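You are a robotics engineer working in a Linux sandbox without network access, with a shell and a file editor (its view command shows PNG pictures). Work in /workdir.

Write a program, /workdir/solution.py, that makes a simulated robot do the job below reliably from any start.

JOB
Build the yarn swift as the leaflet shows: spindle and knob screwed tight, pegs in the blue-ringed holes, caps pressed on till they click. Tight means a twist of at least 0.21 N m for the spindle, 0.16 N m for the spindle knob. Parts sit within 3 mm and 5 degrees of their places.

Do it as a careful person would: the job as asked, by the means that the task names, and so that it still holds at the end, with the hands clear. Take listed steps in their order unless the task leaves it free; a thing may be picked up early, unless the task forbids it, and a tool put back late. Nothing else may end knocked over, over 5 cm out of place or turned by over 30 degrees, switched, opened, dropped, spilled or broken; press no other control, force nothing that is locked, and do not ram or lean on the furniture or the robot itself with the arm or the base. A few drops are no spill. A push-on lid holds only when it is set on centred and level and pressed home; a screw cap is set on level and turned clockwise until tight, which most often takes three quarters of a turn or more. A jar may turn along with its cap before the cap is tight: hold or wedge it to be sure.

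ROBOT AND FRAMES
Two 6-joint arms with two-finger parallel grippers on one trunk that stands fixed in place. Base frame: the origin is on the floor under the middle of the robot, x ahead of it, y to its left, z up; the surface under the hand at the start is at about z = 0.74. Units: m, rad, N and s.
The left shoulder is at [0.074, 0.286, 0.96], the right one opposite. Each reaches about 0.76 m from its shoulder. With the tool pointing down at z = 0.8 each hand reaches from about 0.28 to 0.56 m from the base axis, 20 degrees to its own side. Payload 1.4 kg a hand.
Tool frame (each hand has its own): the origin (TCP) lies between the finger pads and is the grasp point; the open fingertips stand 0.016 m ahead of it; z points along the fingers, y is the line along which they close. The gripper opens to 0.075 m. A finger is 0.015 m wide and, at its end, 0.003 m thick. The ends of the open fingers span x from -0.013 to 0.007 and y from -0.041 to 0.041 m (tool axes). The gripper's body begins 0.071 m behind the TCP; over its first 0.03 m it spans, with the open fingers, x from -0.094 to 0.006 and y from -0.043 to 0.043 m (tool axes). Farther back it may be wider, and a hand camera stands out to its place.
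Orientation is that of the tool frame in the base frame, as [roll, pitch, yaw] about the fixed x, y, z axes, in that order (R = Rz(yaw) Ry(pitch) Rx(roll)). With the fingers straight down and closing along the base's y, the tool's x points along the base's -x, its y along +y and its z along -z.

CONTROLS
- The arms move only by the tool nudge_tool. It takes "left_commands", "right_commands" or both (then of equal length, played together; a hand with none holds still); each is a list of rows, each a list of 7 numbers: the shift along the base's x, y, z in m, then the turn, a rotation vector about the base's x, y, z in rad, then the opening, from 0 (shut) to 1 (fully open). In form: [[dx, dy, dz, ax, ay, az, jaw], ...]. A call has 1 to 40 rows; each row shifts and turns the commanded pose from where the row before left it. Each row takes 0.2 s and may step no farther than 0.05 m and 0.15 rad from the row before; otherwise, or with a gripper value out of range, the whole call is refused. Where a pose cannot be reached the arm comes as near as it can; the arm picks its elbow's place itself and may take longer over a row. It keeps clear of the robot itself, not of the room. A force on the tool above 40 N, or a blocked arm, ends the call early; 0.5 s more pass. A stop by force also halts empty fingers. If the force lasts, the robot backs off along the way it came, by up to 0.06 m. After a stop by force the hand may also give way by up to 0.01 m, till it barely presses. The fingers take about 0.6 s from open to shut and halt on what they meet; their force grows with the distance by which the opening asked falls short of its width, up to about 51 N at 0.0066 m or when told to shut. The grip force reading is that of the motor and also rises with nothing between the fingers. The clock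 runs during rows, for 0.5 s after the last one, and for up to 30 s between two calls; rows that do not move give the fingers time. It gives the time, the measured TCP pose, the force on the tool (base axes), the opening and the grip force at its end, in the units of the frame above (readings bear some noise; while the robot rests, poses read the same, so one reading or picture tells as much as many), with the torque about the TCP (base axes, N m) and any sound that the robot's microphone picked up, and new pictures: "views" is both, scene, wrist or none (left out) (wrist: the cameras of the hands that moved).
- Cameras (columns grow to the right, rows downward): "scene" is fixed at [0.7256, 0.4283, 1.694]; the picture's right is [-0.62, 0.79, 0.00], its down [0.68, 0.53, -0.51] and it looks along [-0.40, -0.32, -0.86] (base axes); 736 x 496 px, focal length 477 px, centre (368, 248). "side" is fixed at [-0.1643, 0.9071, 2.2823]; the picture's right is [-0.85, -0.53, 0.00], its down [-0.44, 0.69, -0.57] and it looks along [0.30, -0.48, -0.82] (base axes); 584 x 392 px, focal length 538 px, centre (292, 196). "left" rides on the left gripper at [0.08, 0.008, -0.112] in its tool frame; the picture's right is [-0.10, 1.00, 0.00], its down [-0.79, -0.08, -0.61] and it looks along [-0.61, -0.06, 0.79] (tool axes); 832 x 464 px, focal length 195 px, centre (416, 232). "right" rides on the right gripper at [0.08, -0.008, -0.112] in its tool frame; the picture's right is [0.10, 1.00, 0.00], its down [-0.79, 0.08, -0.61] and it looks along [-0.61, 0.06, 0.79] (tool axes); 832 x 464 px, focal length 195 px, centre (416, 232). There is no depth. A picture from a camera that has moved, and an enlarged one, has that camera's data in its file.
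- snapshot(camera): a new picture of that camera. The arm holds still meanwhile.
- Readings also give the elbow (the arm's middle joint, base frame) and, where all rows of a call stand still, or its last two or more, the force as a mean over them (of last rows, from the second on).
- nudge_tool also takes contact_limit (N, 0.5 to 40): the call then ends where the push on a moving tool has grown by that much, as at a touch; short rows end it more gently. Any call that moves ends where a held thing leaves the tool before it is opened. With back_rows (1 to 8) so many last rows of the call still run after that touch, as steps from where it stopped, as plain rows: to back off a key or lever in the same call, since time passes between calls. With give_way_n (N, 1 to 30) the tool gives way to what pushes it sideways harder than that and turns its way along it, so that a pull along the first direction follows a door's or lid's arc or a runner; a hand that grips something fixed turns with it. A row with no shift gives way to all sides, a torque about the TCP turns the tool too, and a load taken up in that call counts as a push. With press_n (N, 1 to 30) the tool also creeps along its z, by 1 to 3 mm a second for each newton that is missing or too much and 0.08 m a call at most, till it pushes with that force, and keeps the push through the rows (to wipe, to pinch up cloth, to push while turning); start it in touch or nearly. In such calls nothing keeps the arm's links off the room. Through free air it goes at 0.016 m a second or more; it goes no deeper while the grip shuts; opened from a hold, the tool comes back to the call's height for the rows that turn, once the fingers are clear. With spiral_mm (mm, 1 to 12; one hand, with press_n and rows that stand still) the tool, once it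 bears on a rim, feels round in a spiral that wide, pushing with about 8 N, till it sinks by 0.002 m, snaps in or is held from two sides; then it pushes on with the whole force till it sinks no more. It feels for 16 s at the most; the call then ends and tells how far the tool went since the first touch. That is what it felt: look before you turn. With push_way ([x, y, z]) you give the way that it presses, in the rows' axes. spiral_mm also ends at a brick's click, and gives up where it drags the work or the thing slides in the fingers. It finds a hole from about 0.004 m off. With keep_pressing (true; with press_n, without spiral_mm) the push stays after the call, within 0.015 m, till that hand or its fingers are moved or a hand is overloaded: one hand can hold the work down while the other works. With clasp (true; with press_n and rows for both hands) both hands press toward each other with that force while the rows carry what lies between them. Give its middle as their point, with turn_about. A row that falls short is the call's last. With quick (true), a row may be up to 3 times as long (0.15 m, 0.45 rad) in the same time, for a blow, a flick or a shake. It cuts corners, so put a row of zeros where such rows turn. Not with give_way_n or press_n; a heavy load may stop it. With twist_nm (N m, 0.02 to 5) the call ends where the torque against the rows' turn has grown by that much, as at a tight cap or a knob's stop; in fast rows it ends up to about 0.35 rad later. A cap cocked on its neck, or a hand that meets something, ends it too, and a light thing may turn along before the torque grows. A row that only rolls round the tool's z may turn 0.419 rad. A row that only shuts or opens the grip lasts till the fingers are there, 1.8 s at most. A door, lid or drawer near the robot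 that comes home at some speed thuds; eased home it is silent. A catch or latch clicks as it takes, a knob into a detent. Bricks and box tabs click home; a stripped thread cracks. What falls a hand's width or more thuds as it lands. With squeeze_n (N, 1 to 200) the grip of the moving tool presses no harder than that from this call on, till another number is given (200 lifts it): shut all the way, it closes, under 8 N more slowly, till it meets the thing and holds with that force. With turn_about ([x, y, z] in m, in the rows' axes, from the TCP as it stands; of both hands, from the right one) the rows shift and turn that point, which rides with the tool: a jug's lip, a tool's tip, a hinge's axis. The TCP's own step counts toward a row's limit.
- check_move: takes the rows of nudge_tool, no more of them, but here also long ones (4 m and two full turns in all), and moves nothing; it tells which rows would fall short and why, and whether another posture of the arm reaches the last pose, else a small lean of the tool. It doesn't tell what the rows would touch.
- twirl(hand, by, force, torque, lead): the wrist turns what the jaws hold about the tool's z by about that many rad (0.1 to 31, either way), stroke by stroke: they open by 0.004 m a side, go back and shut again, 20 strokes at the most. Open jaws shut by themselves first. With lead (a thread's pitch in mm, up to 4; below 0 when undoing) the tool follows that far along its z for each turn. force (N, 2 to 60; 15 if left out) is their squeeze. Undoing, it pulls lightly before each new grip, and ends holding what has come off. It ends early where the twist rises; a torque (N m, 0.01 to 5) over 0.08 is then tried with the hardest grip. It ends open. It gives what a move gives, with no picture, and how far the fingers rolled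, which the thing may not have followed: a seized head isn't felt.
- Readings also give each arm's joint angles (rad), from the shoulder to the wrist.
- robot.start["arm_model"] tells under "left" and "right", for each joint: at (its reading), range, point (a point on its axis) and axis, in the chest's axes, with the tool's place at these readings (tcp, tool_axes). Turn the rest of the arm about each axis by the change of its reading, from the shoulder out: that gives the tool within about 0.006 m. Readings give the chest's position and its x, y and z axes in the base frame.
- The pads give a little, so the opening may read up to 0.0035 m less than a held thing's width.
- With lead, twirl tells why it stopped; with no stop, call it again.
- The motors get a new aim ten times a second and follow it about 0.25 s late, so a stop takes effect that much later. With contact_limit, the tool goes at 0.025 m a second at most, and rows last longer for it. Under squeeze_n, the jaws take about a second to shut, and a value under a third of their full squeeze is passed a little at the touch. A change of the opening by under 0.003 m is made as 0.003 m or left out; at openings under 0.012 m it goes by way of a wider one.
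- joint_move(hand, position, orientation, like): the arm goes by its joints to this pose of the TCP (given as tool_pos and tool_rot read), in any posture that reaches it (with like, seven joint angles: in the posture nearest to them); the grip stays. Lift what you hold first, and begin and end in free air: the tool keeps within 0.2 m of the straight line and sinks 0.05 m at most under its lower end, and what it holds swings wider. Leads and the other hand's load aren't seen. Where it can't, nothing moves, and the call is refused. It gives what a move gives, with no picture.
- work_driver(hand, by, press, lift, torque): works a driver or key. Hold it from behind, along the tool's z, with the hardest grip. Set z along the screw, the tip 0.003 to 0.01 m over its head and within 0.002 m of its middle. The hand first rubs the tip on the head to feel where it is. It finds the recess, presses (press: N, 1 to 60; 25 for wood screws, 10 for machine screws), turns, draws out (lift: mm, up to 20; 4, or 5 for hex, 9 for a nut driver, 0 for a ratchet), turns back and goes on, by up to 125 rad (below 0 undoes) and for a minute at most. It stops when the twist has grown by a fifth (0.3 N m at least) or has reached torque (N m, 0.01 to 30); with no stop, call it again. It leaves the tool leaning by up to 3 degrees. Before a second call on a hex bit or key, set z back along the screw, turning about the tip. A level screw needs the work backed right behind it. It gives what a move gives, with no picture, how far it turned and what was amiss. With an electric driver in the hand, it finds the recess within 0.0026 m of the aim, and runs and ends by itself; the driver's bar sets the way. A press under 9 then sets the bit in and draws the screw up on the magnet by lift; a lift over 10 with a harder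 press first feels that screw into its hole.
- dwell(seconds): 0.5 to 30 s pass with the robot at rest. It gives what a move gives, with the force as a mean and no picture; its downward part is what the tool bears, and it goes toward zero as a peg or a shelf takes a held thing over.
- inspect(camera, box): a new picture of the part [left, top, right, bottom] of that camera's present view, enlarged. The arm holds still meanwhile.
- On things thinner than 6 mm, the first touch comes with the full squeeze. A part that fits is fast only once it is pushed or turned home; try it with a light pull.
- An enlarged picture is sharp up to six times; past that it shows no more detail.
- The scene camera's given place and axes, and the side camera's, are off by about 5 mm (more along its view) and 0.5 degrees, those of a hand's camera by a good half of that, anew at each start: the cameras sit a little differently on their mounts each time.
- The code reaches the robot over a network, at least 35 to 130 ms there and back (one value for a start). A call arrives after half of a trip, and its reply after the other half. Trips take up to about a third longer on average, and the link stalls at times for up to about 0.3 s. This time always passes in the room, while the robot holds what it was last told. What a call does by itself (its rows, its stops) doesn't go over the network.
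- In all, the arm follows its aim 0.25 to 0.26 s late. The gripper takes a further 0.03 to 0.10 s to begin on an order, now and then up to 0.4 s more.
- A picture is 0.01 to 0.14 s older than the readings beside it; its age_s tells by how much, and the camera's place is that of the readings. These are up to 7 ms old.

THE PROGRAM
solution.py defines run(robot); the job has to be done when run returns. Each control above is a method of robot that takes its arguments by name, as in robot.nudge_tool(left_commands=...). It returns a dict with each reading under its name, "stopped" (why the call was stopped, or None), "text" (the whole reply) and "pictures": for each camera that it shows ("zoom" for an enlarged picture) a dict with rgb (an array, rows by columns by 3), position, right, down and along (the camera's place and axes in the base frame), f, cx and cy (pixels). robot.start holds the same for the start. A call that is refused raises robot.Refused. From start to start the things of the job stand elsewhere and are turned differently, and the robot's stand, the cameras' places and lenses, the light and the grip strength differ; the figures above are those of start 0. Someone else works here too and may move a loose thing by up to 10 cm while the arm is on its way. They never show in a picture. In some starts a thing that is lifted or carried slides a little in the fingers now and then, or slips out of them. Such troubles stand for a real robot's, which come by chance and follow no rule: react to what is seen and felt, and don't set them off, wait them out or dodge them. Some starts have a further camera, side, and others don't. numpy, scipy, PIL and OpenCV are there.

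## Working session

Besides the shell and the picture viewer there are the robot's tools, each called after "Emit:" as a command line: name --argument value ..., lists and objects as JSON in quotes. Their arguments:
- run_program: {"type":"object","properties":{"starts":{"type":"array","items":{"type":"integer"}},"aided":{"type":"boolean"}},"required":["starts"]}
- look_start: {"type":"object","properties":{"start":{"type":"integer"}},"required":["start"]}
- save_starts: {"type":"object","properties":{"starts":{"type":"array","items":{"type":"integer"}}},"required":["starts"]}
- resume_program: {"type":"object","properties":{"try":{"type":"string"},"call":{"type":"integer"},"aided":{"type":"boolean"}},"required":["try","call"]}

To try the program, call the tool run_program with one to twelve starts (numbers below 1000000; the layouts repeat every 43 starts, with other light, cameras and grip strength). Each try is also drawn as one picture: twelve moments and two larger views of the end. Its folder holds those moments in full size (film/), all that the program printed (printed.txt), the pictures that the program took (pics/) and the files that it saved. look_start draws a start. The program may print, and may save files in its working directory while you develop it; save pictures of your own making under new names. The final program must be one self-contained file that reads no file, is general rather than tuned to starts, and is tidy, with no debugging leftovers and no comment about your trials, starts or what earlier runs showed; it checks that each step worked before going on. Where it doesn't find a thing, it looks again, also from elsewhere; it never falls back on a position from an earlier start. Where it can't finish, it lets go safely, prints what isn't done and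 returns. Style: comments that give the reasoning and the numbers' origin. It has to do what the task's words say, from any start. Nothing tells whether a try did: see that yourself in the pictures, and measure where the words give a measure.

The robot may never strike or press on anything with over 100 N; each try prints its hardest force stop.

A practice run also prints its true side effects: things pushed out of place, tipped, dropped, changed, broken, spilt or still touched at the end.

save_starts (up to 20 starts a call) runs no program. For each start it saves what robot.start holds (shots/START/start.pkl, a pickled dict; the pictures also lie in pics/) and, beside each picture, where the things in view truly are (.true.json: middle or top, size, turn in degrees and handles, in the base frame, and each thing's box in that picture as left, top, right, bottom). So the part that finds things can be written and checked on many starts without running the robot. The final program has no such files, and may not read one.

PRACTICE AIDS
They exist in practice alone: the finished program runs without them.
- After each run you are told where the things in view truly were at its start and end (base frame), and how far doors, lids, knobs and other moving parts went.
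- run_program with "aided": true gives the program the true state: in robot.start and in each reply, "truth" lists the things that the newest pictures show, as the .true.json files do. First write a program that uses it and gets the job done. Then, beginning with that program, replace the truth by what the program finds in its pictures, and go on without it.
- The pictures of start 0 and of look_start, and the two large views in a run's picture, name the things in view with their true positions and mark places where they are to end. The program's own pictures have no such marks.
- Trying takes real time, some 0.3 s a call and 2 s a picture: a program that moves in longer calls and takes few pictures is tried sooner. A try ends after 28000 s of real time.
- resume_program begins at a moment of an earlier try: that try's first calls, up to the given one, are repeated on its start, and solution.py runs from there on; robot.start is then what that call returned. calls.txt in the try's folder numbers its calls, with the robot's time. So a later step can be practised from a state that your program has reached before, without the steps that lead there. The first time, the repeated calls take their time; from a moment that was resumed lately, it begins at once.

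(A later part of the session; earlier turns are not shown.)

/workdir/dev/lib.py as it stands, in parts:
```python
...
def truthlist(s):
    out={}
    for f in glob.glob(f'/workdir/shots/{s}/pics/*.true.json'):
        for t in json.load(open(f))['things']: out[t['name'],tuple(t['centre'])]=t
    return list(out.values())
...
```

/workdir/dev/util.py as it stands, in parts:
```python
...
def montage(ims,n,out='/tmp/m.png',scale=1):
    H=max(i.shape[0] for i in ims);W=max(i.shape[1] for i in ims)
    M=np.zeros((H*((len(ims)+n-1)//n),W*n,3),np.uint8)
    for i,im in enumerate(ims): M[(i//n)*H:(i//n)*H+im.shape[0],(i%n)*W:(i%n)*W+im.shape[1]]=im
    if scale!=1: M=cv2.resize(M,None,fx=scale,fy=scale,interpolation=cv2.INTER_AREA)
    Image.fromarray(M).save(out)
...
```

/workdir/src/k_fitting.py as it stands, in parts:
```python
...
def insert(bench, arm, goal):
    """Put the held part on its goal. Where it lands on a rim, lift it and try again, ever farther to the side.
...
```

```bash
cd /workdir; cat src/i_plan.py src/j_hands.py
```

```text
# ---------------------------------------------------------------- choosing grips and places

# The point between the pads, 7.5 mm short of the fingertips, that is brought onto a part's axis.
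PAD = np.array([-1, 0, 7]) * MM


@functools.cache
def grips(shape):
    """Ways to hold a part: the hand's poses in its frame, and a cost for the less firm ones.

    Places are (x, z, cost) in mm. A bar is taken just beside its notch, where the fingers clear the bar
    that crosses it, or farther out if need be. The hand may lean about the line between its pads.
    """
    top = shape.solids[0].corners[:, 2].max() / MM
    places = {SPINDLE: [(0, 10, 0), (0, 36, 1)], BUSH: [(0, 6, 0)], KNOB: [(0, 17, 0)], CAP: [(0, 10, 0)],
              PEG: [(0, 80, 0), (0, 60, 0.3)]}.get(shape) or [
        (x, top - depth, cost + 0.8 * (depth < 5)) for depth in (9, 4)
        for x, cost in ((33, 0), (-46, 0.2), (60, 0.8), (-70, 1), (-100, 2.5))]
    holds, costs = [], []
    for (x, z, cost), lean in itertools.product(places, np.arange(-165, 181, 15) * DEG):
        # The fingertips stay 2.8 mm short of the part's far end, on which it may be standing.
        tips = 2.8 + 7.5 * abs(np.cos(lean)) + 6 * abs(np.sin(lean))
        z = max(z, tips) if np.cos(lean) > 0 else min(z, shape.high[2] / MM - tips)
        if shape.is_round or np.cos(lean) > 0.6:
            holds.append(pose(np.array([x, 0, z]) * MM, rot(Y * lean) @ DOWN) @ pose(-PAD))
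            costs.append(cost)
        # A part that lies by a plate's edge may leave room for the fingers only 4 mm higher up.
        if shape.is_round and abs(np.cos(lean)) < 0.75:
            holds.append(holds[-1] @ pose(-Z * 0.004))
            costs.append(cost + 1.5)
    return np.array(holds), np.array(costs)


def width_of(shape, hold):
    """How wide the part is where the pads of this hold meet it."""
    z = apply(hold, PAD)[2]
    return 2 * max([solid.corners[:, 1].max() for solid in shape.solids
                    if solid.corners[:, 2].min() < z + 5 * MM and solid.corners[:, 2].max() > z - 5 * MM], default=0)


def spins(shape):
    """The turns about its z that leave a part as it was, clockwise from above."""
    return np.array([flat(np.zeros(3), -a) for a in np.arange(0, 360, 15 if shape.is_round else 180) * DEG])


def nearest_spin(shape, goal, T):
    """Of the poses that are as good as the goal, the one nearest to T."""
    if shape.is_round:
        return pose(goal[:3, 3], swing(T[:3, 2], goal[:3, 2]) @ T[:3, :3])
    return max(goal @ spins(shape), key=lambda option: option[:3, 0] @ T[:3, 0])


def on_mat(table, points, margin):
    return np.all(np.abs(apply(inv(table.T), points))[:, :2] < TABLE.high[:2] - margin)


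class Stances:
    """Hand poses of one arm, a row of them for each hold, and what each costs.

    Reach and the height above the table are worked out for all at once. Room among the obstacles, on
    the way down from rise above as well, is slow to work out, so that is done only when asked.
    """

    def __init__(self, arm, poses, costs, widths, obstacles, rise, sides=(0.004,)):
        self.arm, self.poses, self.widths, self.obstacles, self.sides = arm, poses, widths, obstacles, sides
        self.low, self.high = arm.joints_for(poses), arm.joints_for(pose(Z * rise) @ poses)
        ease = np.minimum(slack(self.low), slack(self.high))
        corners = np.array([hand_shape(round((width + 2 * sides[-1]) / MM)).corners for width in widths])
        above = np.einsum("hsj,hcj->hsc", poses[..., 2, :3], corners).min(-1) + poses[..., 2, 3] - TABLE_TOP
        tilt = np.arccos(np.clip(-poses[..., 2, 2], -1, 1))
        self.costs = np.where((ease > 0.06) & (above > 0.8 * MM) & (tilt < 70 * DEG),
                              costs + 0.15 / np.abs(ease) + tilt ** 2 + 0.1 * self.low[..., 5] ** 2 + 1.5 * MM / np.abs(above), np.inf)
        self.openings = np.zeros(self.costs.shape)

    def check(self, hold, spin):
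        """Add the cost of a tight squeeze, with the jaws opened less widely if that helps. False if done before."""
        if self.openings[hold, spin] or self.costs[hold, spin] == np.inf:
            return False
        low, high, options = self.low[hold, spin], self.high[hold, spin], []
        for side in self.sides:
            opening, gap = min(FULL_OPENING, self.widths[hold] + 2 * side), 0.01
            for share in (0, 0.25, 0.6, 1):
                gap = gap if gap < 1 * MM else room(self.arm.outline(low + (high - low) * share, opening)[:3], self.obstacles, gap)
            options.append((4 * MM / gap - 0.4 + (self.sides[0] - side) / (3 * MM) if gap >= 1 * MM else np.inf, opening))
            if options[-1][0] < 1.3:
                break
        cost, self.openings[hold, spin] = min(options)
        self.costs[hold, spin] += cost
        return True

    def best(self, hold=0):
        """The cheapest checked stance of a hold: its cost, the hand's pose and the opening."""
        while self.check(hold, spin := self.costs[hold].argmin()):
            pass
        return self.costs[hold, spin], self.poses[hold, spin], self.openings[hold, spin]

    def stroke(self, hold=0):
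        """The longest run of neighbouring stances, up to 150 degrees, that are all free."""
        count = self.costs.shape[1]
        for spin in range(count):
            self.check(hold, spin)
        runs = [list(itertools.takewhile(lambda spin: self.costs[hold, spin] < 5, np.arange(first, first + 11) % count))
                for first in range(count)]
        return max(runs, key=lambda run: np.sum(1 / self.costs[hold, run] + 1))


class Goal:
    """Where a part is to go: a pose on a target body, and the play that it has there.

    They first touch at the height entry above that; a thread or a snap holds the part up at the height
    catch. A screw is to be tightened to twist (N m).
    """

    def __init__(self, target, local, entry=0.0, catch=0.0, twist=0.0, play=None):
        self.target, self.local, self.entry, self.catch, self.twist, self.play = target, local, entry, catch, twist, play

    @property
    def T(self):
        return self.target.T @ self.local


class Plan:
    """The cheapest way to bring a part to its goal, setting it down on the way where one grip won't do.

    Setting down passes a part from hand to hand, turns it, or stands it up: let go within 15 degrees
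    of a resting tilt, it rights itself.
    """

    def __init__(self, bench, body, goal):
        self.bench, self.body, self.shape, self.goal = bench, body, body.shape, goal
        self.holds, self.costs = grips(body.shape)
        self.obstacles = [thing for thing in bench.things if not thing.rides_on(body)] + [bench.stand]
        self.at_goal = [self.giving(arm, self.holds) for arm in bench.arms]
        self.stops = []

    def stances(self, arm, poses, costs, holds, *more):
        return Stances(arm, poses, costs, [width_of(self.shape, hold) for hold in holds], self.obstacles, *more)

    def taking(self, arm, T):
        if self.shape.is_round:
            # This spin makes one pair of the stances close their fingers level.
            T = T @ flat(np.zeros(3), np.arctan2(T[2, 1], T[2, 0]))
        poses = T @ spins(self.shape) @ self.holds[:, None]
        askew = np.abs(poses[..., 2, 1])
        return self.stances(arm, poses, self.costs[:, None] + np.where(askew < 0.7, 3 * askew ** 2, np.inf), self.holds, 0.05, (0.007, 0.003))

    def giving(self, arm, holds):
        stances = self.stances(arm, self.goal.T @ spins(self.shape) @ holds[:, None], 0, holds, self.goal.entry + 0.015)
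        if self.goal.twist:
            # Screwing takes the head from straight above, and room for strokes of 60 degrees at least.
            for number, hold in enumerate(holds):
                upright = angle(hold[:3, 2], -Z) < 12 * DEG and stances.widths[number] > 0.03
                run = stances.stroke(number) if upright else []
                stances.costs[number] = np.inf
                if len(run) > 4:
                    stances.costs[number, run[0]] = 12 / len(run)
        return stances

    def setting(self, arm, holds, T):
        level = T @ spins(self.shape) @ holds[:, None]
        poses, costs = [], []
        for lean in (0, -15, 15) if self.shape.is_round and self.shape is not PEG else (0,):
            leaning = level @ pose(R=rot(Y * lean * DEG))
            parts = leaning @ np.linalg.inv(holds)[:, None]
            leaning[..., :2, 3] += T[:2, 3] - parts[..., :2, 3]
            leaning[..., 2, 3] += TABLE_TOP - parts[..., 2, 3] - (parts[..., 2, :3] @ self.shape.corners.T).min(-1)
            poses.append(leaning)
            costs.append(np.where(np.abs(level[..., 2, 1]) < 0.2, abs(lean) / 10, np.inf))
        return self.stances(arm, np.hstack(poses), np.hstack(costs), holds, 0.04)

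    def add_stops(self, count):
        """Draw resting poses on the open mat, at an easy distance from one of the arms, till there are so many."""
        bench, shape = self.bench, self.shape
        tilts = {SPINDLE: (0, 0, 105), KNOB: (0, 0, 90), CAP: (0, 0, 90), PEG: (90,)}.get(shape, (0,))
        for attempt in range(3000):
            if len(self.stops) >= count:
                break
            turn = rot(Z * bench.random.uniform(0, 2 * np.pi)) @ rot(Y * bench.random.choice(tilts) * DEG)
            middle = bench.arms[attempt % 2].foot[:3, 3] + rot(Z * bench.random.uniform(-1.2, 1.2))[0] * bench.random.uniform(0.28, 0.5)
            middle[2] = TABLE_TOP - ((shape.corners - shape.middle) @ turn[2]).min()
            ghost = Body("ghost", shape, pose(middle - turn @ shape.middle, turn))
            margin = 0.05 - attempt * 1e-5
            if on_mat(self.obstacles[0], apply(ghost.T, shape.corners), margin) and room([ghost], self.obstacles[1:], margin) >= margin:
                self.stops.append((ghost.T, [self.setting(arm, self.holds, ghost.T) for arm in bench.arms],
                                   [self.taking(arm, ghost.T) for arm in bench.arms]))

    # A route is its cost and a chain of (stances, hold): taking, setting down, taking again, ..., giving.

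    def route_by(self, takings, held):
        return min(((3 + cost + routes[hold][0], [(stances, hold)] + routes[hold][1]) for stances, routes in zip(takings, held)
                    for hold, cost in enumerate(stances.costs.min(1))), key=lambda route: route[0])

    def routes(self):
        """The best routes to the goal from each arm and hold, and from each stop."""
        held = [[(cost, [(stances, hold)]) for hold, cost in enumerate(stances.costs.min(1))] for stances in self.at_goal]
        for _ in range(3):
            lying = [self.route_by(takings, held) for _, _, takings in self.stops]
            for (_, settings, _), (rest, chain) in zip(self.stops, lying):
                for stances, routes in zip(settings, held):
                    costs = stances.costs.min(1) + rest
                    for hold in np.flatnonzero(costs < [route[0] for route in routes]):
                        routes[hold] = costs[hold], [(stances, hold)] + chain
        return held, lying

    def search(self, best_route):
        """Check the route that seems best till it stays so; where it is dear, draw more stops and try again."""
        for count, content in ((0, 10), (20, 18), (50, 28), (100, 1000)):
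            self.add_stops(count)
            while True:
                cost, chain = best_route()
                if cost > content:
                    break
                if not any([stances.check(hold, stances.costs[hold].argmin()) for stances, hold in chain]):
                    print(f"plan {self.body.name} {cost:.1f} stops {len(self.stops)}", [(st.arm.side[0], h, round(angle(st.poses[h, st.costs[h].argmin()][:3, 2], -Z) / DEG), round(st.costs[h].min(), 1).item()) for st, h in chain])  #dbg
                    return chain[0]
        raise Trouble(f"no grip brings the {self.body.name} to its place")

    def first_grip(self):
        """The arm, the hand's pose and the opening with which to take the part from where it lies."""
        takings = [self.taking(arm, self.body.T) for arm in self.bench.arms]
        stances, hold = self.search(lambda: self.route_by(takings, self.routes()[0]))
        return stances.arm, *stances.best(hold)[1:]

    def any_stop(self, arm):
        """The hand's pose at which to set down what it holds, when nothing more is to be done with it."""
        self.add_stops(30)
        cost, hand, _ = min((self.setting(arm, arm.grasp[None], T).best() for T, _, _ in self.stops), key=lambda best: best[0])
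        if cost == np.inf:
            raise Trouble(f"no place to set the {self.body.name} down")
        return hand

    def next_place(self, arm):
        """For the hold that the arm really has: the hand's pose to go to, and whether that is at the goal."""
        holds = arm.grasp[None]
        giving, settings = self.giving(arm, holds), []

        def best_route():
            settings.extend(self.setting(arm, holds, T) for T, _, _ in self.stops[len(settings):])
            return min([(giving.costs.min(), [(giving, 0)])] + [
                (stances.costs.min() + rest, [(stances, 0)] + chain) for stances, (rest, chain) in zip(settings, self.routes()[1])],
                key=lambda route: route[0])

        stances, _ = self.search(best_route)
        return stances.best()[1], stances is giving


# ---------------------------------------------------------------- taking, carrying and setting down

def examine(bench, arm, body):
    """Measure a loose part from close by. False if it isn't about where it was thought to be."""
    others = [thing for thing in bench.things if not thing.rides_on(body)]
    pictures = [bench.picture(arm.side)]
    fit(pictures, others, [arm.camera], bench.things, (10, 5, 2.5, 1.2))
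    arm.learn()
    near = apply(body.T, body.shape.corners) if body.shape.is_round else body.middle[None]
    pictures += filter(None, [bench.zoom(arm.side, pictures[0], near, 0.02 if body.shape.is_round else 0.06)])
    share, trial = settle(pictures, body.shape, body.T, spread(8, 5, 10, 5), others)
    print(f"examine {body.name} {share:.2f} {off(trial.T, body.T)} tilt {angle(trial.axis, Z) / DEG:.0f}")  #dbg
    shot(pictures, [trial], others + [trial], "ex")  #dbg
    if share > 0.5:
        body.put(trial.T)
        body.play = trial.play
    return share > 0.5


def seek(bench, body):
    """Find a part that has moved, with all that rides on it: in what the cameras see now, then in ever more views."""
    print("seek", body.name)  #dbg
    for arm in bench.arms:
        arm.rise(0.06)
    before, play = body.T, body.play
    riders = [thing for thing in bench.things if thing.rides_on(body) and thing is not body]
    bench.things = [thing for thing in bench.things if not thing.rides_on(body)]
    body.attach(None)
    pictures = [bench.picture(arm.side).keep() for arm in bench.arms] + [bench.picture("scene")]
    for least in (0.6, 0.55, 0.45, 0.35):
        if not find_groups(bench, pictures, [[body]], least):
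            if riders:
                body.put(nearest_spin(body.shape, body.T, before))
                body.play = play
                bench.things += riders
            return
        for arm in sorted(bench.arms, key=lambda arm: norm(arm.foot[:3, 3] - body.p)):
            park(bench, bench.other(arm))
            pictures += other_views(bench, arm)
    bench.things += [body, *riders]
    raise Trouble(f"the {body.name} wasn't found")


def square_up(arm):
    """The pads centre and square what they hold: it can only slide between them and turn about their line."""
    body, hand = arm.held, arm.hand.T
    across, pad = hand[:3, 1], apply(hand, PAD)
    if body.shape.is_round:
        turn = swing(body.axis, body.axis - across * (across @ body.axis))
    else:
        turn = swing(body.T[:3, 1], across * np.sign(across @ body.T[:3, 1]))
    T = turned(body.T, turn, pad)
    body.put(shifted(T, across * (across @ (pad - T[:3, 3]))))
    axes, lever = arm.hand.local[:3, :3], body.local[:3, 3] - apply(arm.hand.local, PAD)
    carry = np.block([[axes, np.cross(axes.T, lever).T], [np.zeros((3, 3)), axes]])
    body.play = carry @ np.diag([3 * MM, 1 * MM, 3 * MM, 0.6 * DEG, 5 * DEG, 0.6 * DEG]) ** 2 @ carry.T


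def look_in_hand(bench, arm, also=(), points=None):
    """Measure how the held part lies in the fingers, and where these other bodies are."""
    body = arm.held
    square_up(arm)
    before = body.local  #dbg
    shares = bench.look(arm, [body, *also], body.middle if points is None else points)
    print(f"in hand {off(body.local, before)}", end=" ")  #dbg
    return shares


def grip(bench, plan):
    """Close the fingers on the part. Returns the arm that holds it, or None if it lay otherwise than was thought."""
    body = plan.body
    arm, hand, opening = plan.first_grip()
    hold = inv(body.T) @ hand
    park(bench, bench.other(arm))
    arm.opening = opening
    bench.travel(arm, arm.joints_for(shifted(hand, Z * 0.05)))
    for height in (0.022, 0):
        before = body.T
        if not examine(bench, arm, body):
            raise Lost(body)
        body.put(nearest_spin(body.shape, body.T, before))
        hand = body.T @ hold
        stance = plan.stances(arm, hand[None, None], 0, [hold], height + 0.02, ((opening - width_of(body.shape, hold)) / 2,))
        if norm(body.middle - apply(before, body.shape.middle)) > 0.015 or stance.best()[0] == np.inf:
            return None
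        arm.line(shifted(hand, Z * height))
    if norm(arm.hand.p - hand[:3, 3]) > 1 * MM:
        arm.line(hand)
    print(f"at grip {off(arm.hand.T, hand)}", end=" ")  #dbg
    arm.jaws(0)
    print(f"width {arm.width / MM:.1f}")  #dbg
    if abs(arm.width - width_of(body.shape, hold)) > 0.005:
        arm.jaws(opening)
        arm.rise(0.05)
        return None
    body.attach(arm.camera)
    arm.held = body
    square_up(arm)
    return arm


def let_go(arm, target=None):
    """Open the jaws and rise clear. The part now lies loose, or rides on the target."""
    body, side = arm.held, arm.width
    body.attach(target)
    arm.held = None
    arm.jaws(side + 0.01)
    top = apply(body.T, body.shape.corners)[:, 2].max()
    arm.rise(np.clip(top - arm.hand.p[2] + 0.03, 0.04, 0.07))


def set_down(bench, arm, hand):
    """Stand the held part on the table, with the hand at this pose."""
    body = arm.held
    bench.travel(arm, arm.joints_for(shifted(hand, Z * 0.03)))
    look_in_hand(bench, arm)
    T = hand @ inv(arm.grasp)
    if not body.shape.is_round:
        hand = turned(hand, swing(T[:3, 2], Z), T[:3, 3])
    hand = shifted(hand, Z * (TABLE_TOP - apply(hand @ inv(arm.grasp), body.shape.corners)[:, 2].min()))
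    arm.line(shifted(hand, Z * 0.006))
    arm.line(hand, 0.15, press=0.7)
    print(f"set down {off(arm.hand.T, hand)}")  #dbg
    let_go(arm)
    tilt = min((0, 90, 180) if body.shape is not SPINDLE else TILTS[SPINDLE], key=lambda tilt: abs(tilt * DEG - angle(body.axis, Z)))
    if tilt == 0:
        body.put(pose([*body.p[:2], TABLE_TOP], swing(body.axis, Z) @ body.T[:3, :3]))


def fetch(bench, body, goal):
    """Bring the part to just above its goal, from wherever it is. Returns the arm that holds it."""
    plan = Plan(bench, body, goal)
    for _ in range(12):
        arm = next((arm for arm in bench.arms if arm.held is body), None) or grip(bench, plan)
        if arm:
            arm.rise(0.05)
            look_in_hand(bench, arm)
            hand, at_goal = plan.next_place(arm)
            if at_goal:
                bench.travel(arm, arm.joints_for(shifted(hand, Z * (goal.entry + 0.015))))
                return arm
            set_down(bench, arm, hand)
    raise Trouble(f"the {body.name} couldn't be brought to its place")
```

```bash
cd /workdir; cat src/k_fitting.py src/l_job.py
```

```text
# ---------------------------------------------------------------- fitting parts together

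# Both threads are M8.
PITCH = 1.25 * MM


def assembly(bench, body):
    """All that is built together with the body, as far as it has play; the pale foot comes first."""
    while body.parent:
        body = body.parent
    return [body] + [thing for thing in bench.things if thing.rides_on(body) and thing is not body and thing.play is not None]


def seat_of(body, goal):
    return nearest_spin(body.shape, goal.T, body.T)


def look_at_joint(bench, arm, goal):
    """Measure the held part against its goal."""
    swift = assembly(bench, goal.target)
    shares = look_in_hand(bench, arm, swift, np.array([goal.T[:3, 3], arm.held.p]))
    if shares[swift[0]] < 0.35:
        raise Lost(swift[0])
    if goal.target.shape is PEG and shares[goal.target] < 0.35:
        raise Lost(goal.target)


def line_up(bench, arm, goal, height, aside):
    """Bring the held part to this height over its goal, by looking and correcting."""
    body = arm.held
    for _ in range(5):
        look_at_joint(bench, arm, goal)
        wanted = shifted(seat_of(body, goal), Z * height + aside)
        miss = step_between(body.T, wanted)
        print(f"miss {off(body.T, wanted)}")  #dbg
        if norm(miss[:2]) > 0.025:
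            return False
        if norm(miss[:2]) < 0.7 * MM and abs(miss[2]) < 2 * MM and norm(miss[3:]) < 0.8 * DEG:
            break
        # Sideways first, as long as the part is well above.
        if norm(miss[:2]) > 3 * MM and miss[2] < -5 * MM:
            arm.line(shifted(wanted, -Z * (miss[2] + 5 * MM)) @ arm.grasp, 0.3)
        arm.line(wanted @ arm.grasp, 0.3)
        if norm(miss[:2]) < 2 * MM and abs(miss[2]) < 3 * MM and norm(miss[3:]) < 2 * DEG:
            if norm((body.p - wanted[:3, 3])[:2]) > 0.7 * MM:
                arm.line(wanted @ arm.grasp, 0.3)
            break
    return True


def lower(arm, goal, aside):
    """Let the held part down in steps, short ones where it enters, so that it bears with 5 N at most if it catches."""
    body = arm.held
    seat = shifted(seat_of(body, goal), aside)
    height = goal.entry + 0.004
    while height > goal.catch and body.p[2] - seat[2, 3] < height + 0.004:
        height = max(goal.catch, height - (0.003 if height > goal.entry - 0.003 else 0.008))
        arm.line(shifted(seat, Z * height) @ arm.grasp, 0.15, press=2 if height == goal.catch else 0.5)
        print(f"{height / MM:.0f}:{off(body.T, seat).split(' |')[0]})", end=" ")  #dbg


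def insert(bench, arm, goal):
    """Put the held part on its goal. Where it lands on a rim, lift it and try again, ever farther to the side.

    The cross gives way by a centimetre under a part that has missed, so only a look tells whether it is in.
    """
    body = arm.held
    for attempt in range(12):
        aside = rot(Z * 2.4 * attempt)[0] * 0.6 * MM * np.sqrt(max(0, attempt - 2))
        if not line_up(bench, arm, goal, goal.entry + 0.004, aside):
            return False
        hover = arm.hand.T
        lower(arm, goal, aside)
        look_at_joint(bench, arm, goal)
        left = (inv(goal.T) @ body.T)[2, 3] - goal.catch
        print(f"LEFT {left / MM:.1f}")  #dbg
        if left < min(3.5 * MM, (goal.entry - goal.catch) / 2):
            return True
        arm.line(shifted(hover, Z * 0.003), 0.3)
    return False


def snap_on(arm, goal, seat):
    """Press the held cap down, ever harder, till it is heard to snap. The cross first rocks down by 9 mm."""
    for press in (8, 12, 15, 18, 21, 24):
        arm.line(shifted(seat, -Z * 0.009) @ arm.grasp, 0.15, press=press)
        print(f"press {press} {off(arm.held.T, seat)}", end=" ")  #dbg
        if arm.heard("snap", "click") or arm.held.p[2] < seat[2, 3] - 0.022:
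            break
    return arm.heard("snap", "click")


def ease(bench, arm, goal):
    """Take the load off before letting go, and bring the cross back level and toward its place.

    Let go while it is rocked, the cross would kick against the fingers and spin.
    """
    for body in assembly(bench, goal.target)[1:]:
        if body.home is not None:
            home = nearest_spin(body.shape, body.home, body.local)
            turn = 0 if body.shape.is_round else yaw_of(inv(home) @ body.local)
            body.local = home @ flat(np.zeros(3), turn - np.clip(turn, -10 * DEG, 10 * DEG))
    arm.line(seat_of(arm.held, goal) @ arm.grasp, 0.15, press=0)


def twist_of(arm):
    """The twist on a screw: the lesser of what the roll joint's spring tells, less its friction, and the reading."""
    return min((arm.aim - arm.q - FRICTION)[5] * STIFFNESS[5], arm.reply[arm.side + "_ft_torque"][2])


def screw(bench, arm, body, goal):
    """Turn the part down its thread, stroke by stroke, till it is tight.

    The hand bears down with 12 N all the while. That gives the feet some 0.5 N m of hold on the mat: enough
    to tighten against, and they would slip before a thread came to harm.
    """
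    hold = pose(Z * (12 if body.shape is SPINDLE else 17) * MM, DOWN) @ pose(-PAD)
    width = width_of(body.shape, hold)
    for number in range(36):
        arm.jaws(width + 0.012)
        body.put(shifted(goal.T, Z * (body.p[2] - goal.T[2, 3])))
        body.play = spread(0.1, 1.5, 0.1, 1)
        swift = assembly(bench, body)
        if bench.look(arm, swift, body.middle)[swift[0]] < 0.35:
            raise Lost(swift[0])
        height = body.p[2] - goal.T[2, 3]
        stances = Stances(arm, (shifted(goal.T, Z * max(0, height)) @ spins(body.shape) @ hold)[None], 0, [width],
                          bench.obstacles(arm, [body]), 0.01, (0.006,))
        stroke = stances.poses[0, stances.stroke()]
        if len(stroke) < 3:
            raise Trouble(f"no room to turn the {body.name}")
        now = np.argmax(stroke[:, :3, 0] @ arm.hand.T[:3, 0])
        arm.steer([arm.joints_for(T) for T in stroke[now::-1]])
        print(f"stroke {number} h {height / MM:.1f} hand {off(arm.hand.T, stroke[0]).split(' |')[0]}) yaw {yaw_of(goal.T) / DEG:.0f}", end=" ")  #dbg
        arm.jaws(0)
        if abs(arm.width - width) > 0.005:
            arm.jaws(width + 0.012)
            raise Lost(body)
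        arm.steer([arm.joints_for(stroke[0])], press=12)
        path = [arm.joints_for(shifted(T, -Z * PITCH * i / 24)) for i, T in enumerate(stroke)]

        # Far from the seat a stroke is one move. Near it, the twist is read every 15 degrees, then every 3.
        if height > 2 * MM:
            arm.steer(path[1:], 0.8, press=12)
        else:
            steps, done = np.vstack([np.linspace(a, b, 5, endpoint=False) for a, b in zip(path, path[1:])]), 0
            while done + 5 < len(steps) and twist_of(arm) < goal.twist:
                done += 5 if twist_of(arm) < 0.12 else 1
                arm.steer([steps[done]], 0.8, press=12)
                print(f"{twist_of(arm) * 100:.0f}", end=" ")  #dbg
        tight = twist_of(arm) >= goal.twist
        print(f"twist {twist_of(arm):.2f}")  #dbg
        arm.steer([arm.q], press=0)
        if tight:
            arm.jaws(width + 0.012)
            arm.rise(0.06)
            return
    raise Trouble(f"the {body.name} didn't become tight")


def seated(bench, arm, body, goal):
    """Look whether the part that was let go sits in its place: 3 mm and 5 degrees are allowed."""
    body.play = spread(0.3 if body.shape.is_round else 1.5, 3, 2, 2)
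    share = bench.look(arm, assembly(bench, body), body.middle)[body]
    miss = step_between(seat_of(body, goal), body.T)
    print(f"SEATED? {body.name} {share:.2f} {off(body.T, seat_of(body, goal))}")  #dbg
    if share < 0.4:
        raise Lost(body)
    if norm(miss[:3]) > 3 * MM or norm(miss[3:5]) > 5 * DEG:
        return False
    body.play = goal.play
    if goal.play is None:
        body.put(seat_of(body, goal))
    else:
        body.home = goal.local
    return True


# ---------------------------------------------------------------- the job

ARM_TURN = 45 * DEG
BLUE_HOLE = 0.15


def choose_site(bench, kit):
    """Where to build: clear of all else, and within reach for the bars, the screws and all four pegs."""
    table = bench.things[0]
    obstacles = [thing for thing in bench.things[1:] if thing is not kit.pale_foot] + [bench.stand]
    layers = [(PALE_FOOT, 0, 0), (DARK_FOOT, 0, 90 * DEG), (PALE_ARM, 0.054, ARM_TURN), (DARK_ARM, 0.054, ARM_TURN + 90 * DEG)]
    holes = np.array([rot(Z * (ARM_TURN + i * 90 * DEG)) @ X * BLUE_HOLE for i in range(4)])

    def strain(T):
        def beyond(arm, points, easy):
            return (max(0, np.linalg.norm((np.atleast_2d(points) - arm.foot[:3, 3])[:, :2], axis=1).max() - easy) / 0.02) ** 2

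        # Upright, a hand reaches 0.46 m from its arm's foot, and 0.42 m all the way round; leaning, 0.56 m.
        return (min(beyond(bench.left, T[:3, 3], 0.46), 4) + min(beyond(bench.right, apply(T, holes), 0.56), 6)
                + min(beyond(bench.right, T[:3, 3], 0.43), 2 + beyond(bench.left, T[:3, 3], 0.42)))

    def crowding(T):
        ghosts = [Body("ghost", shape, T @ flat(Z * z, yaw)) for shape, z, yaw in layers]
        ghosts += [Body("ghost", PEG, T @ pose(hole + Z * 0.06)) for hole in holes]
        gap = room(ghosts, obstacles, 0.06)
        return 0.05 / gap if gap > 0.008 and all(on_mat(table, apply(foot.T, foot.shape.corners), 0.01) for foot in ghosts[:2]) else np.inf

    here = kit.pale_foot.T
    sites = [flat([*bench.random.uniform([0.3, -0.15], [0.5, 0.2]), TABLE_TOP], bench.random.uniform(0, np.pi)) for _ in range(3000)]
    # Leaving the foot where it lies saves a move, which is worth some strain.
    least, best = strain(here) + crowding(here) - 1.5, None
    for T in sorted(sites, key=strain):
        if strain(T) + 0.8 > least:
            break
        least, best = min((least, best), (strain(T) + crowding(T), T), key=lambda site: site[0])
    print(f"site {least:.1f}", None if best is None else (best[:2, 3].round(3), round(yaw_of(best) / DEG)), "from", here[:2, 3].round(3))  #dbg
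    return best


def persist(bench, step, *arguments):
    """Try a step till it tells that it has worked, finding again whatever gets lost on the way."""
    for tries_left in range(7, -1, -1):
        try:
            if step(bench, *arguments):
                return
        except Lost as lost:
            body = lost.args[0]
            print("LOST", body.name)  #dbg
            mark(bench, f"lost{bench.robot.n}")  #dbg
            for arm in bench.arms:
                if arm.held is body:
                    arm.held = None
                    body.attach(None)
                    arm.jaws(0.02)
            seek(bench, body)
        except Trouble as trouble:
            print("TROUBLE", trouble)  #dbg
            mark(bench, f"trouble{bench.robot.n}")  #dbg
            if tries_left < 5:
                raise
            clear_hands(bench)
    raise Trouble("it failed time and again")


def clear_hands(bench):
    """Set down what the hands hold, and fold the arms out of the way."""
    for arm in bench.arms:
        if arm.held:
            arm.rise(0.05)
            set_down(bench, arm, Plan(bench, arm.held, Goal(bench.things[0], np.eye(4))).any_stop(arm))
        elif norm(arm.q - PARKED * arm.mirror) > 0.05:
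            arm.rise(0.05)
    for arm in bench.arms:
        park(bench, arm)


def lay_foot(bench, kit):
    """Lay the pale foot, stud up, where the swift can be built."""
    foot = kit.pale_foot
    site = choose_site(bench, kit)
    if site is not None:
        arm = fetch(bench, foot, Goal(Body("site", T=site), np.eye(4)))
        set_down(bench, arm, nearest_spin(PALE_FOOT, site, foot.T) @ arm.grasp)
        if not examine(bench, arm, foot):
            raise Lost(foot)
    foot.play = spread(2, 0.4, 0.15, 1.5)
    return True


def fit_part(bench, body, goal):
    arm = fetch(bench, body, goal)
    mark(bench, f"hover{bench.robot.n}")  #dbg
    seat = seat_of(body, goal)
    if not insert(bench, arm, goal):
        return False
    if goal.twist:
        body.attach(goal.target)
        arm.held = None
        screw(bench, arm, body, goal)
    else:
        if body.shape is CAP and not snap_on(arm, goal, pose([*body.p[:2], seat[2, 3]], body.T[:3, :3])):
            return False
        ease(bench, arm, goal)
        let_go(arm, goal.target)
    return seated(bench, arm, body, goal)


def freest(bench, bodies):
    """Of the like parts that are still loose, the one with the most room round it."""
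    return max((body for body in bodies if body.parent is None), default=None,
               key=lambda body: room([body], [thing for thing in bench.things[1:] if thing is not body and thing.shape is not RACK], 0.04))


def steps(bench, kit):
    """The leaflet's steps: what each is, and the calls that do it. Heights are from the parts' sizes."""
    foot = kit.pale_foot
    yield "find the parts", lambda bench: survey(bench, kit) or True
    yield "lay the pale foot", lay_foot, kit
    yield "fit the dark foot", fit_part, kit.dark_foot, Goal(foot, flat(Z * 0, 90 * DEG), 0.026)
    yield "screw the spindle on", fit_part, kit.spindle, Goal(foot, pose(Z * 0.024), 0.014, 0.0075, twist=0.36)
    yield "fit the bush", fit_part, kit.bush, Goal(foot, pose(Z * 0.042), 0.045)
    yield "fit the pale arm", fit_part, kit.pale_arm, Goal(foot, flat(Z * 0.054, ARM_TURN), 0.033, play=spread(0.4, 0.4, 1.5, 2))
    yield "fit the dark arm", fit_part, kit.dark_arm, Goal(kit.pale_arm, flat(Z * 0, 90 * DEG), 0.033)
    yield "screw the knob on", fit_part, kit.knob, Goal(foot, pose(Z * 0.075), 0.012, 0.0065, twist=0.3)
    holes = [Goal(bar, pose([x, 0, 0.006]), 0.014, play=spread(0.3, 0.5, 1.5, 1))
             for bar in (kit.pale_arm, kit.dark_arm) for x in (-BLUE_HOLE, BLUE_HOLE)]
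    # The far side comes first, so that the arm needn't reach over a peg.
    for hole in sorted(holes, key=lambda hole: -norm(hole.T[:3, 3] - bench.right.foot[:3, 3])):
        yield "fit a peg", fit_part, freest(bench, kit.pegs), hole
    for peg in sorted(kit.pegs, key=lambda peg: -norm(peg.p - bench.right.foot[:3, 3])):
        yield "press a cap on", fit_part, freest(bench, kit.caps), Goal(peg, pose(Z * 0.109), 0.008, 0.002)
```

```bash
cd /workdir; cat dev/build.sh dev/main.py dev/dbg.py dev/lib.py dev/util.py; ls runs | tail -20
```

```text
#!/bin/sh
# dev/build.sh [final]: concatenates src into solution.py; the development build keeps the #dbg lines and ends with dev/main.py
cd /workdir
if [ "$1" = final ]; then cat src/[a-z]_*.py | grep -v '#dbg$' > solution.py
else (cat src/[a-y]_*.py; cat dev/dbg.py; cat dev/main.py) > solution.py; fi
RESUME=None
def go(b,k):
    for i,(name,*call) in enumerate(steps(b,k)):
        if i<getattr(b,'step',0): continue
        persist(b,*call); b.step=i+1; mark(b,f'step{i}')
    clear_hands(b); print('ALL DONE cross',yaw_of(k.pale_arm.local)/DEG)
def run(robot):
    if RESUME: b=resumed(robot,*RESUME)
    else: b=Bench(Counted(robot)); b.kit=Kit()
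    guarded(b,go)

# ---- development helpers
import os,pickle,time,glob,json
from PIL import Image
np.set_printoptions(precision=2,suppress=True,linewidth=170)
def off(A,B):
    d=step_between(B,A); return '('+' '.join(f'{v:.1f}' for v in d[:3]/MM)+' | '+' '.join(f'{v:.1f}' for v in d[3:]/DEG)+')'
def draw(picture,fitted,bodies,reach=1.5):
    im=picture.rgb.clip(0,255).astype(np.uint8)
    for b in fitted:
        e=Edges(picture,b,bodies)
        if not len(e.local): continue
        e.search(reach*MM); _,miss,_=e.misses()
        ok=(np.abs(miss)<0.5*MM+0.8/e.scale)&(e.weight>0.1)
        for p,o,c in zip(picture.project(apply(b.T,e.local)),ok,e.crease):
            cv2.circle(im,tuple(np.round((p-0.5)*16).astype(int)),18,((0,0,255) if c else (255,0,255)) if o else (255,0,0),-1,cv2.LINE_AA,4)
    return im
SHOTS=[0]
def shot(pictures,fitted,bodies,tag):
    SHOTS[0]+=1; ims=[draw(p,fitted,bodies) for p in pictures]; H=max(i.shape[0] for i in ims)
    Image.fromarray(np.hstack([np.pad(i,((0,H-i.shape[0]),(0,0),(0,0))) for i in ims])).save(f's{SHOTS[0]:03d}_{tag}.jpg',quality=80)
    print(f'[{SHOTS[0]}]',end=' ')
_SHAPES={k:v for k,v in list(globals().items()) if isinstance(v,Shape)}
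_CLASSES={k:v for k,v in list(globals().items()) if isinstance(v,type) and k in('Body','Arm','Bench','Kit','Goal','Solid','Shape')}
def save_state(b,name):
    class P(pickle.Pickler):
        def persistent_id(s,o):
            if isinstance(o,Shape):
                for k,v in _SHAPES.items():
                    if v is o: return k
                return 'none'
            if isinstance(o,type) and o.__name__ in _CLASSES: return o.__name__
            if o is b.robot and o is not None: return 'robot'
            if isinstance(o,Picture) or (isinstance(o,dict) and 'rgb' in o): return 'none'
    with open(name+'.pkl','wb') as f: P(f).dump(b)
def load_state(robot,path):
    class U(pickle.Unpickler):
        def persistent_load(s,k): return robot if k=='robot' else None if k=='none' else {**_SHAPES,**_CLASSES}[k]
    b=U(open(path,'rb')).load()
    for a in b.arms: a.hand.shape=hand_shape(round(a.width/MM))
    return b
class Counted:
    def __init__(s,r): s.r=r; s.n=0; s.start=r.start; s.Refused=r.Refused
    def __getattr__(s,k):
        f=getattr(s.r,k)
        def g(**kw):
            s.n+=1; r=f(**kw)
            extra=[l for l in r['text'].split('\n')[1:] if not l.startswith(('left_','right_','chest ','clock')) and 'joints allow' not in l and l.strip()] if k not in('snapshot','inspect') else []
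            if r.get('stopped') or extra: print('   !',k,s.n,r.get('stopped'),'|'.join(extra)[:400])
            return r
        return g
def mark(b,name):
    save_state(b,name); print(f'== {name} call {b.robot.n} t {max(a.reply["clock"] for a in b.arms):.0f} cpu {time.process_time():.0f}')
import traceback
def here(): return int(os.path.basename(os.getcwd()).split('start')[1])
def resumed(robot,run,name):
    b=load_state(Counted(robot),f'/workdir/runs/{run}_start{here()}/{name}.pkl')
    b.robot.n=getattr(b,'ncalls',0); return b
def mark(b,name):
    b.ncalls=b.robot.n
    if name=='take': return save_state(b,f'take{b.ncalls}')
    save_state(b,name); print(f'== {name} call {b.robot.n} t {max(a.reply["clock"] for a in b.arms):.0f} cpu {time.process_time():.0f}')
def guarded(b,f):
    try: f(b,b.kit)
    except Exception as e:
        tb=traceback.extract_tb(e.__traceback__); print('CRASH',repr(e),' < '.join(f'{t.name}:{t.lineno}' for t in tb[::-1][:6])); mark(b,'crash')
import glob,sys,os,json,pickle,time
sys.path.insert(0,'/workdir/dev')
from util import montage,loadpic,planeview
for _f in sorted(glob.glob('/workdir/src/[a-y]_*.py'))+['/workdir/dev/dbg.py']: exec(compile(open(_f).read(),_f,'exec'))
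SH={'pale swift foot':PALE_FOOT,'dark swift foot':DARK_FOOT,'pale swift arm':PALE_ARM,'dark swift arm':DARK_ARM,'spindle':SPINDLE,'nylon bush':BUSH,'spindle knob':KNOB,'skein peg':PEG,'peg cap':CAP,'peg rack':RACK,'bar rest':REST}
def truthlist(s):
    out={}
    for f in glob.glob(f'/workdir/shots/{s}/pics/*.true.json'):
        for t in json.load(open(f))['things']: out[t['name'],tuple(t['centre'])]=t
    return list(out.values())
def truebodies(things,flatonly=True):
    B=[]
    for t in things:
        if t['name'] not in SH or (t['tilt']>1 and flatonly): continue
        yaw=(t['yaw']+(90 if t['name'] in('peg rack','bar rest') else 0))*DEG
        B.append(Body(t['name'],SH[t['name']],flat([*t['centre'][:2],t['foot_top_z'][0]],yaw)))
    have={b.name:b for b in B}
    if 'peg rack' in have and 'bar rest' not in have: B.append(Body('bar rest',REST,shifted(have['peg rack'].T,[.04,.67,0])))
    if 'bar rest' in have and 'peg rack' not in have: B.append(Body('peg rack',RACK,shifted(have['bar rest'].T,[-.04,-.67,0])))
    return B
def wire(picture,bodies,k=1,col=(255,0,0),im=None):
    if im is None: im=cv2.resize(picture.rgb.clip(0,255).astype(np.uint8),None,fx=k,fy=k,interpolation=cv2.INTER_CUBIC)
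    for b in bodies:
        eye=apply(inv(b.T),picture.camera.p)
        for so in b.shape.solids:
            f=so.height(eye)>0;a_,b_=f[so.face_a],f[so.face_b]
            for i in np.flatnonzero((a_!=b_)|(a_&so.sharp)):
                P=apply(b.T,[so.starts[i],so.ends[i]])
                if ((P-picture.camera.p)@picture.camera.axis).min()<0.01:continue
                u=np.round((picture.project(P)*k-0.5)*16).clip(-1e6,1e6).astype(int)
                cv2.line(im,tuple(u[0]),tuple(u[1]),col,1,cv2.LINE_AA,4)
    return im
NAMES={'pale foot':'pale swift foot','dark foot':'dark swift foot','pale arm':'pale swift arm','dark arm':'dark swift arm','spindle':'spindle','bush':'nylon bush','knob':'spindle knob','peg':'skein peg','cap':'peg cap','rack':'peg rack','rest':'bar rest'}
def report(b,s,lim=4):
    TL=truthlist(s%43)
    if not TL: return
    TB={t.name:t for t in truebodies(TL)}; sh=b.things[0].p-TB['bar rest'].p-[.16,-.335,0]
    for x in b.things[1:]:
        tr=[t for t in TL if t['name']==NAMES.get(x.name)]
        if not tr: continue
        t=min(tr,key=lambda t:norm(x.middle-sh-t['centre'])); e=(x.middle-sh-t['centre'])*1000; ti=angle(x.axis,Z)/DEG
        if norm(e)>lim or abs(ti-t['tilt'])>8: print(f"[{x.name} {e.round().astype(int)} {ti:.0f}/{t['tilt']}]",end=' ')
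    print('things',len(b.things))
import json,pickle,glob,numpy as np,cv2
from PIL import Image
def loadpic(path):
    d=json.load(open(path[:-4]+'.json'))
    for k in ('position','right','down','along'): d[k]=np.array(d[k],float)
    d['rgb']=np.array(Image.open(path).convert('RGB'))
    return d
def proj(p,X):
    X=np.asarray(X,float)-p['position']
    z=X@p['along']
    return np.stack([p['cx']+p['f']*(X@p['right'])/z,p['cy']+p['f']*(X@p['down'])/z],-1)
def ortho(p,z,x0,x1,y0,y1,res):
    xs=np.arange(x1,x0,-res);ys=np.arange(y1,y0,-res)
    X=np.stack(np.broadcast_arrays(xs[:,None],ys[None,:],z),-1)
    uv=(proj(p,X)-0.5).astype(np.float32)
    return cv2.remap(p['rgb'],uv[...,0],uv[...,1],cv2.INTER_LINEAR)
def montage(ims,n,out='/tmp/m.png',scale=1):
    H=max(i.shape[0] for i in ims);W=max(i.shape[1] for i in ims)
    M=np.zeros((H*((len(ims)+n-1)//n),W*n,3),np.uint8)
    for i,im in enumerate(ims): M[(i//n)*H:(i//n)*H+im.shape[0],(i%n)*W:(i%n)*W+im.shape[1]]=im
    if scale!=1: M=cv2.resize(M,None,fx=scale,fy=scale,interpolation=cv2.INTER_AREA)
    Image.fromarray(M).save(out)
def planeview(p,o,a,b,ha,hb,res=0.0001,grid=0.005):
    o,a,b=map(lambda v:np.array(v,float),(o,a,b))
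    us=np.arange(-ha,ha,res);vs=np.arange(-hb,hb,res)
    X=o+us[None,:,None]*a+vs[:,None,None]*b
    uv=(proj(p,X)-0.5).astype(np.float32)
    im=cv2.remap(p['rgb'],uv[...,0],uv[...,1],cv2.INTER_CUBIC)
    for k in range(-100,100):
        i=int(round((k*grid+ha)/res)); j=int(round((k*grid+hb)/res))
        c=(255,0,0) if k==0 else (255,0,255) if k%2==0 else (0,0,255)
        if 0<=i<im.shape[1]: im[::6,i]=c
        if 0<=j<im.shape[0]: im[j,::6]=c
    return im
012_start6
012_start8
012_start9
013_start14
013_start6
014_start14
015_start14
016_start14
017_start14
018_start14
019_start14
020_start14
021_start14
022_start14
023_start14
024_start14
025_start1
025_start4
025_start6
025_start9
```

```bash
cd /workdir; ls runs/025_start6 | head -80; grep -n -A14 "step4" runs/025_start6/printed.txt | cut -c1-400 | head -60
```

```text
calls.txt
crash.pkl
film
film.png
hover225.pkl
hover444.pkl
hover56.pkl
lost132.pkl
pics
printed.txt
s001_ex.jpg
s002_ex.jpg
s003_look.jpg
s004_look.jpg
s005_ex.jpg
s006_ex.jpg
s007_ex.jpg
s008_look.jpg
s009_look.jpg
s010_look.jpg
s011_look.jpg
s012_look.jpg
s013_look.jpg
s014_look.jpg
s015_look.jpg
s016_look.jpg
s017_look.jpg
s018_look.jpg
s019_look.jpg
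s020_look.jpg
s021_look.jpg
s022_look.jpg
s023_look.jpg
s024_ex.jpg
s025_ex.jpg
s026_ex.jpg
s027_look.jpg
s028_look.jpg
s029_ex.jpg
s030_ex.jpg
s031_ex.jpg
s032_look.jpg
s033_look.jpg
s034_ex.jpg
s035_ex.jpg
s036_look.jpg
s037_look.jpg
s038_ex.jpg
s039_ex.jpg
s040_look.jpg
s041_look.jpg
s042_look.jpg
s043_look.jpg
s044_look.jpg
s045_look.jpg
s046_look.jpg
s047_look.jpg
s048_look.jpg
s049_look.jpg
s050_look.jpg
s051_look.jpg
s052_look.jpg
s053_look.jpg
s054_look.jpg
s055_look.jpg
s056_look.jpg
s057_look.jpg
s058_look.jpg
s059_look.jpg
s060_look.jpg
s061_look.jpg
s062_look.jpg
s063_look.jpg
s064_look.jpg
s065_look.jpg
s066_look.jpg
s067_look.jpg
s068_ex.jpg
s069_ex.jpg
s070_look.jpg
109:== step4 call 479 t 692 cpu 118
110-plan pale arm 6.5 stops 0 [('l', 44, 27, 3.1), ('l', 44, 14, 0.4)]
111-examine pale arm 0.84 (-3.6 0.1 1.4 | -2.9 0.4 0.2) tilt 26
112-[77] examine pale arm 0.86 (1.3 -0.7 -0.9 | -3.1 -0.8 0.1) tilt 29
113-[78] plan pale arm 8.7 stops 0 [('l', 44, 32, 5.3), ('l', 44, 14, 0.4)]
114-examine pale arm 0.82 (0.7 -0.0 -0.5 | 1.2 0.1 -0.1) tilt 28
115-[79] examine pale arm 0.85 (0.6 0.1 -0.1 | -0.2 -0.1 0.0) tilt 28
116-[80] at grip (-0.4 4.0 -4.0 | 0.4 0.3 0.5) width 19.6
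117-plan pale arm 8.8 stops 0 [('l', 44, 31, 5.4), ('l', 44, 14, 0.4)]
118-examine pale arm 0.64 (-1.5 -5.1 11.4 | -62.7 -4.8 0.3) tilt 91
119-[81] TROUBLE no grip brings the pale arm to its place
120-== trouble500 call 500 t 714 cpu 123
121-TROUBLE no grip brings the pale arm to its place
122-== trouble502 call 502 t 720 cpu 125
123-TROUBLE no grip brings the pale arm to its place
```

View /workdir/start0/pics/000_scene.png

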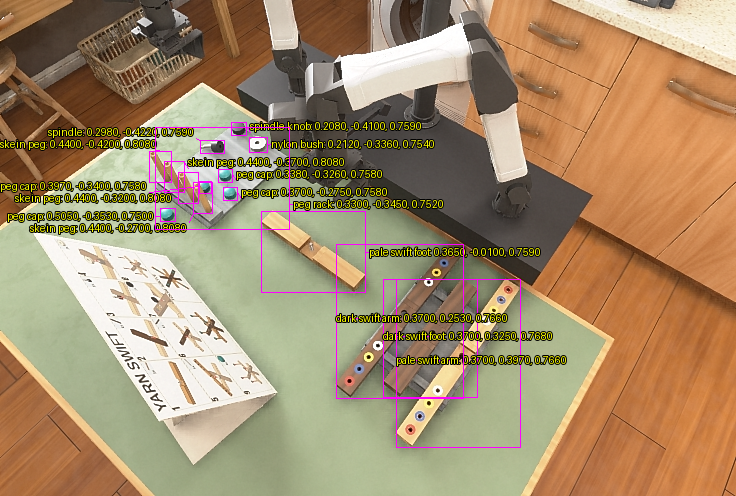

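```bash
cd /workdir; cat > /tmp/mm.py <<'E'
import sys; sys.path.insert(0,'/workdir/dev')
from util import *
d=sys.argv[1]; ns=[int(a) for a in sys.argv[2].split(',')]; sc=float(sys.argv[3]) if len(sys.argv)>3 else 1; n=int(sys.argv[4]) if len(sys.argv)>4 else 1
ims=[np.array(Image.open(glob.glob(f'/workdir/runs/{d}/s{n_:03d}_*.jpg')[0])) for n_ in ns]
montage(ims,n,scale=sc)
E
python /tmp/mm.py 025_start6 77,80,81 0.9; grep -n -A14 "step4" runs/025_start9/printed.txt | cut -c1-300 | head -30; python - <<'E'
import sys; sys.path.insert(0,'/workdir/dev')
from lib import *
for s in range(20):
    T={t['name']:t for t in truthlist(s)}
    r=T.get('bar rest')
    print(s,*[f"{n[:6]+n[-4:]} {np.round((np.array(T[n]['centre'])-r['centre'])*1000).astype(int)} y{T[n]['yaw']} t{T[n]['tilt']}" for n in ('pale swift arm','dark swift arm','dark swift foot') if n in T and r],sep=' | ')
E
```

```text
89:== step4 call 383 t 574 cpu 112
90-plan pale arm 7.9 stops 0 [('l', 44, 35, 4.2), ('l', 44, 15, 0.7)]
91-examine pale arm 0.75 (0.1 -0.0 0.1 | -4.3 -0.1 -0.4) tilt 36
92-[65] plan pale arm 9.9 stops 0 [('l', 44, 39, 6.2), ('l', 44, 15, 0.7)]
93-examine pale arm 0.80 (1.3 0.0 -0.7 | 1.4 -0.1 0.0) tilt 35
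94-[66] examine pale arm 0.80 (-0.5 0.3 0.3 | 0.4 -0.0 -0.0) tilt 34
95-[67] at grip (-0.3 1.5 -1.6 | 0.1 0.0 0.2) width 19.4
96-plan pale arm 9.5 stops 0 [('l', 44, 37, 5.8), ('l', 44, 15, 0.7)]
97-examine pale arm 0.56 (3.0 1.0 1.5 | 0.8 -0.8 0.5) tilt 34
98-[68] examine pale arm 0.38 (1.1 3.6 6.9 | -4.9 3.7 -2.7) tilt 39
99-[69] LOST pale arm
100-== lost404 call 404 t 595 cpu 116
101-seek pale arm
102-pale arm 0.91
103-TROUBLE no grip brings the pale arm to its place
0
1
2 | pale s arm [ 0 72 18] y0.0 t0 | dark s arm [  0 -72  18] y0.0 t0 | dark sfoot [ 0  0 20] y0.0 t0
3
4 | pale s arm [ 0 72 18] y0.0 t0 | dark s arm [  0 -72  18] y0.0 t0 | dark sfoot [ 0  0 20] y0.0 t0
5
6 | pale s arm [ 32 129   9] y4.0 t28 | dark s arm [  0 -72  18] y0.0 t0 | dark sfoot [ 0  0 20] y0.0 t0
7 | pale s arm [ 0 72 18] y0.0 t0 | dark s arm [  0 -72  18] y0.0 t0 | dark sfoot [ 0  0 20] y0.0 t0
8 | pale s arm [ 55 146  11] y-154.0 t3 | dark s arm [  0 -72  18] y0.0 t0 | dark sfoot [ 0  0 20] y0.0 t0
9
10
11
12
13
14
15
16 | pale s arm [ 0 72 18] y0.0 t0 | dark s arm [  0 -72  18] y0.0 t0 | dark sfoot [ 0  0 20] y0.0 t0
17 | pale s arm [ 62 142   2] y157.0 t0 | dark s arm [  0 -72  18] y0.0 t0 | dark sfoot [ 0  0 20] y0.0 t0
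18 | pale s arm [51 96 18] y-176.0 t0 | dark s arm [  0 -72  18] y0.0 t0 | dark sfoot [ 0  0 20] y0.0 t0
19
```

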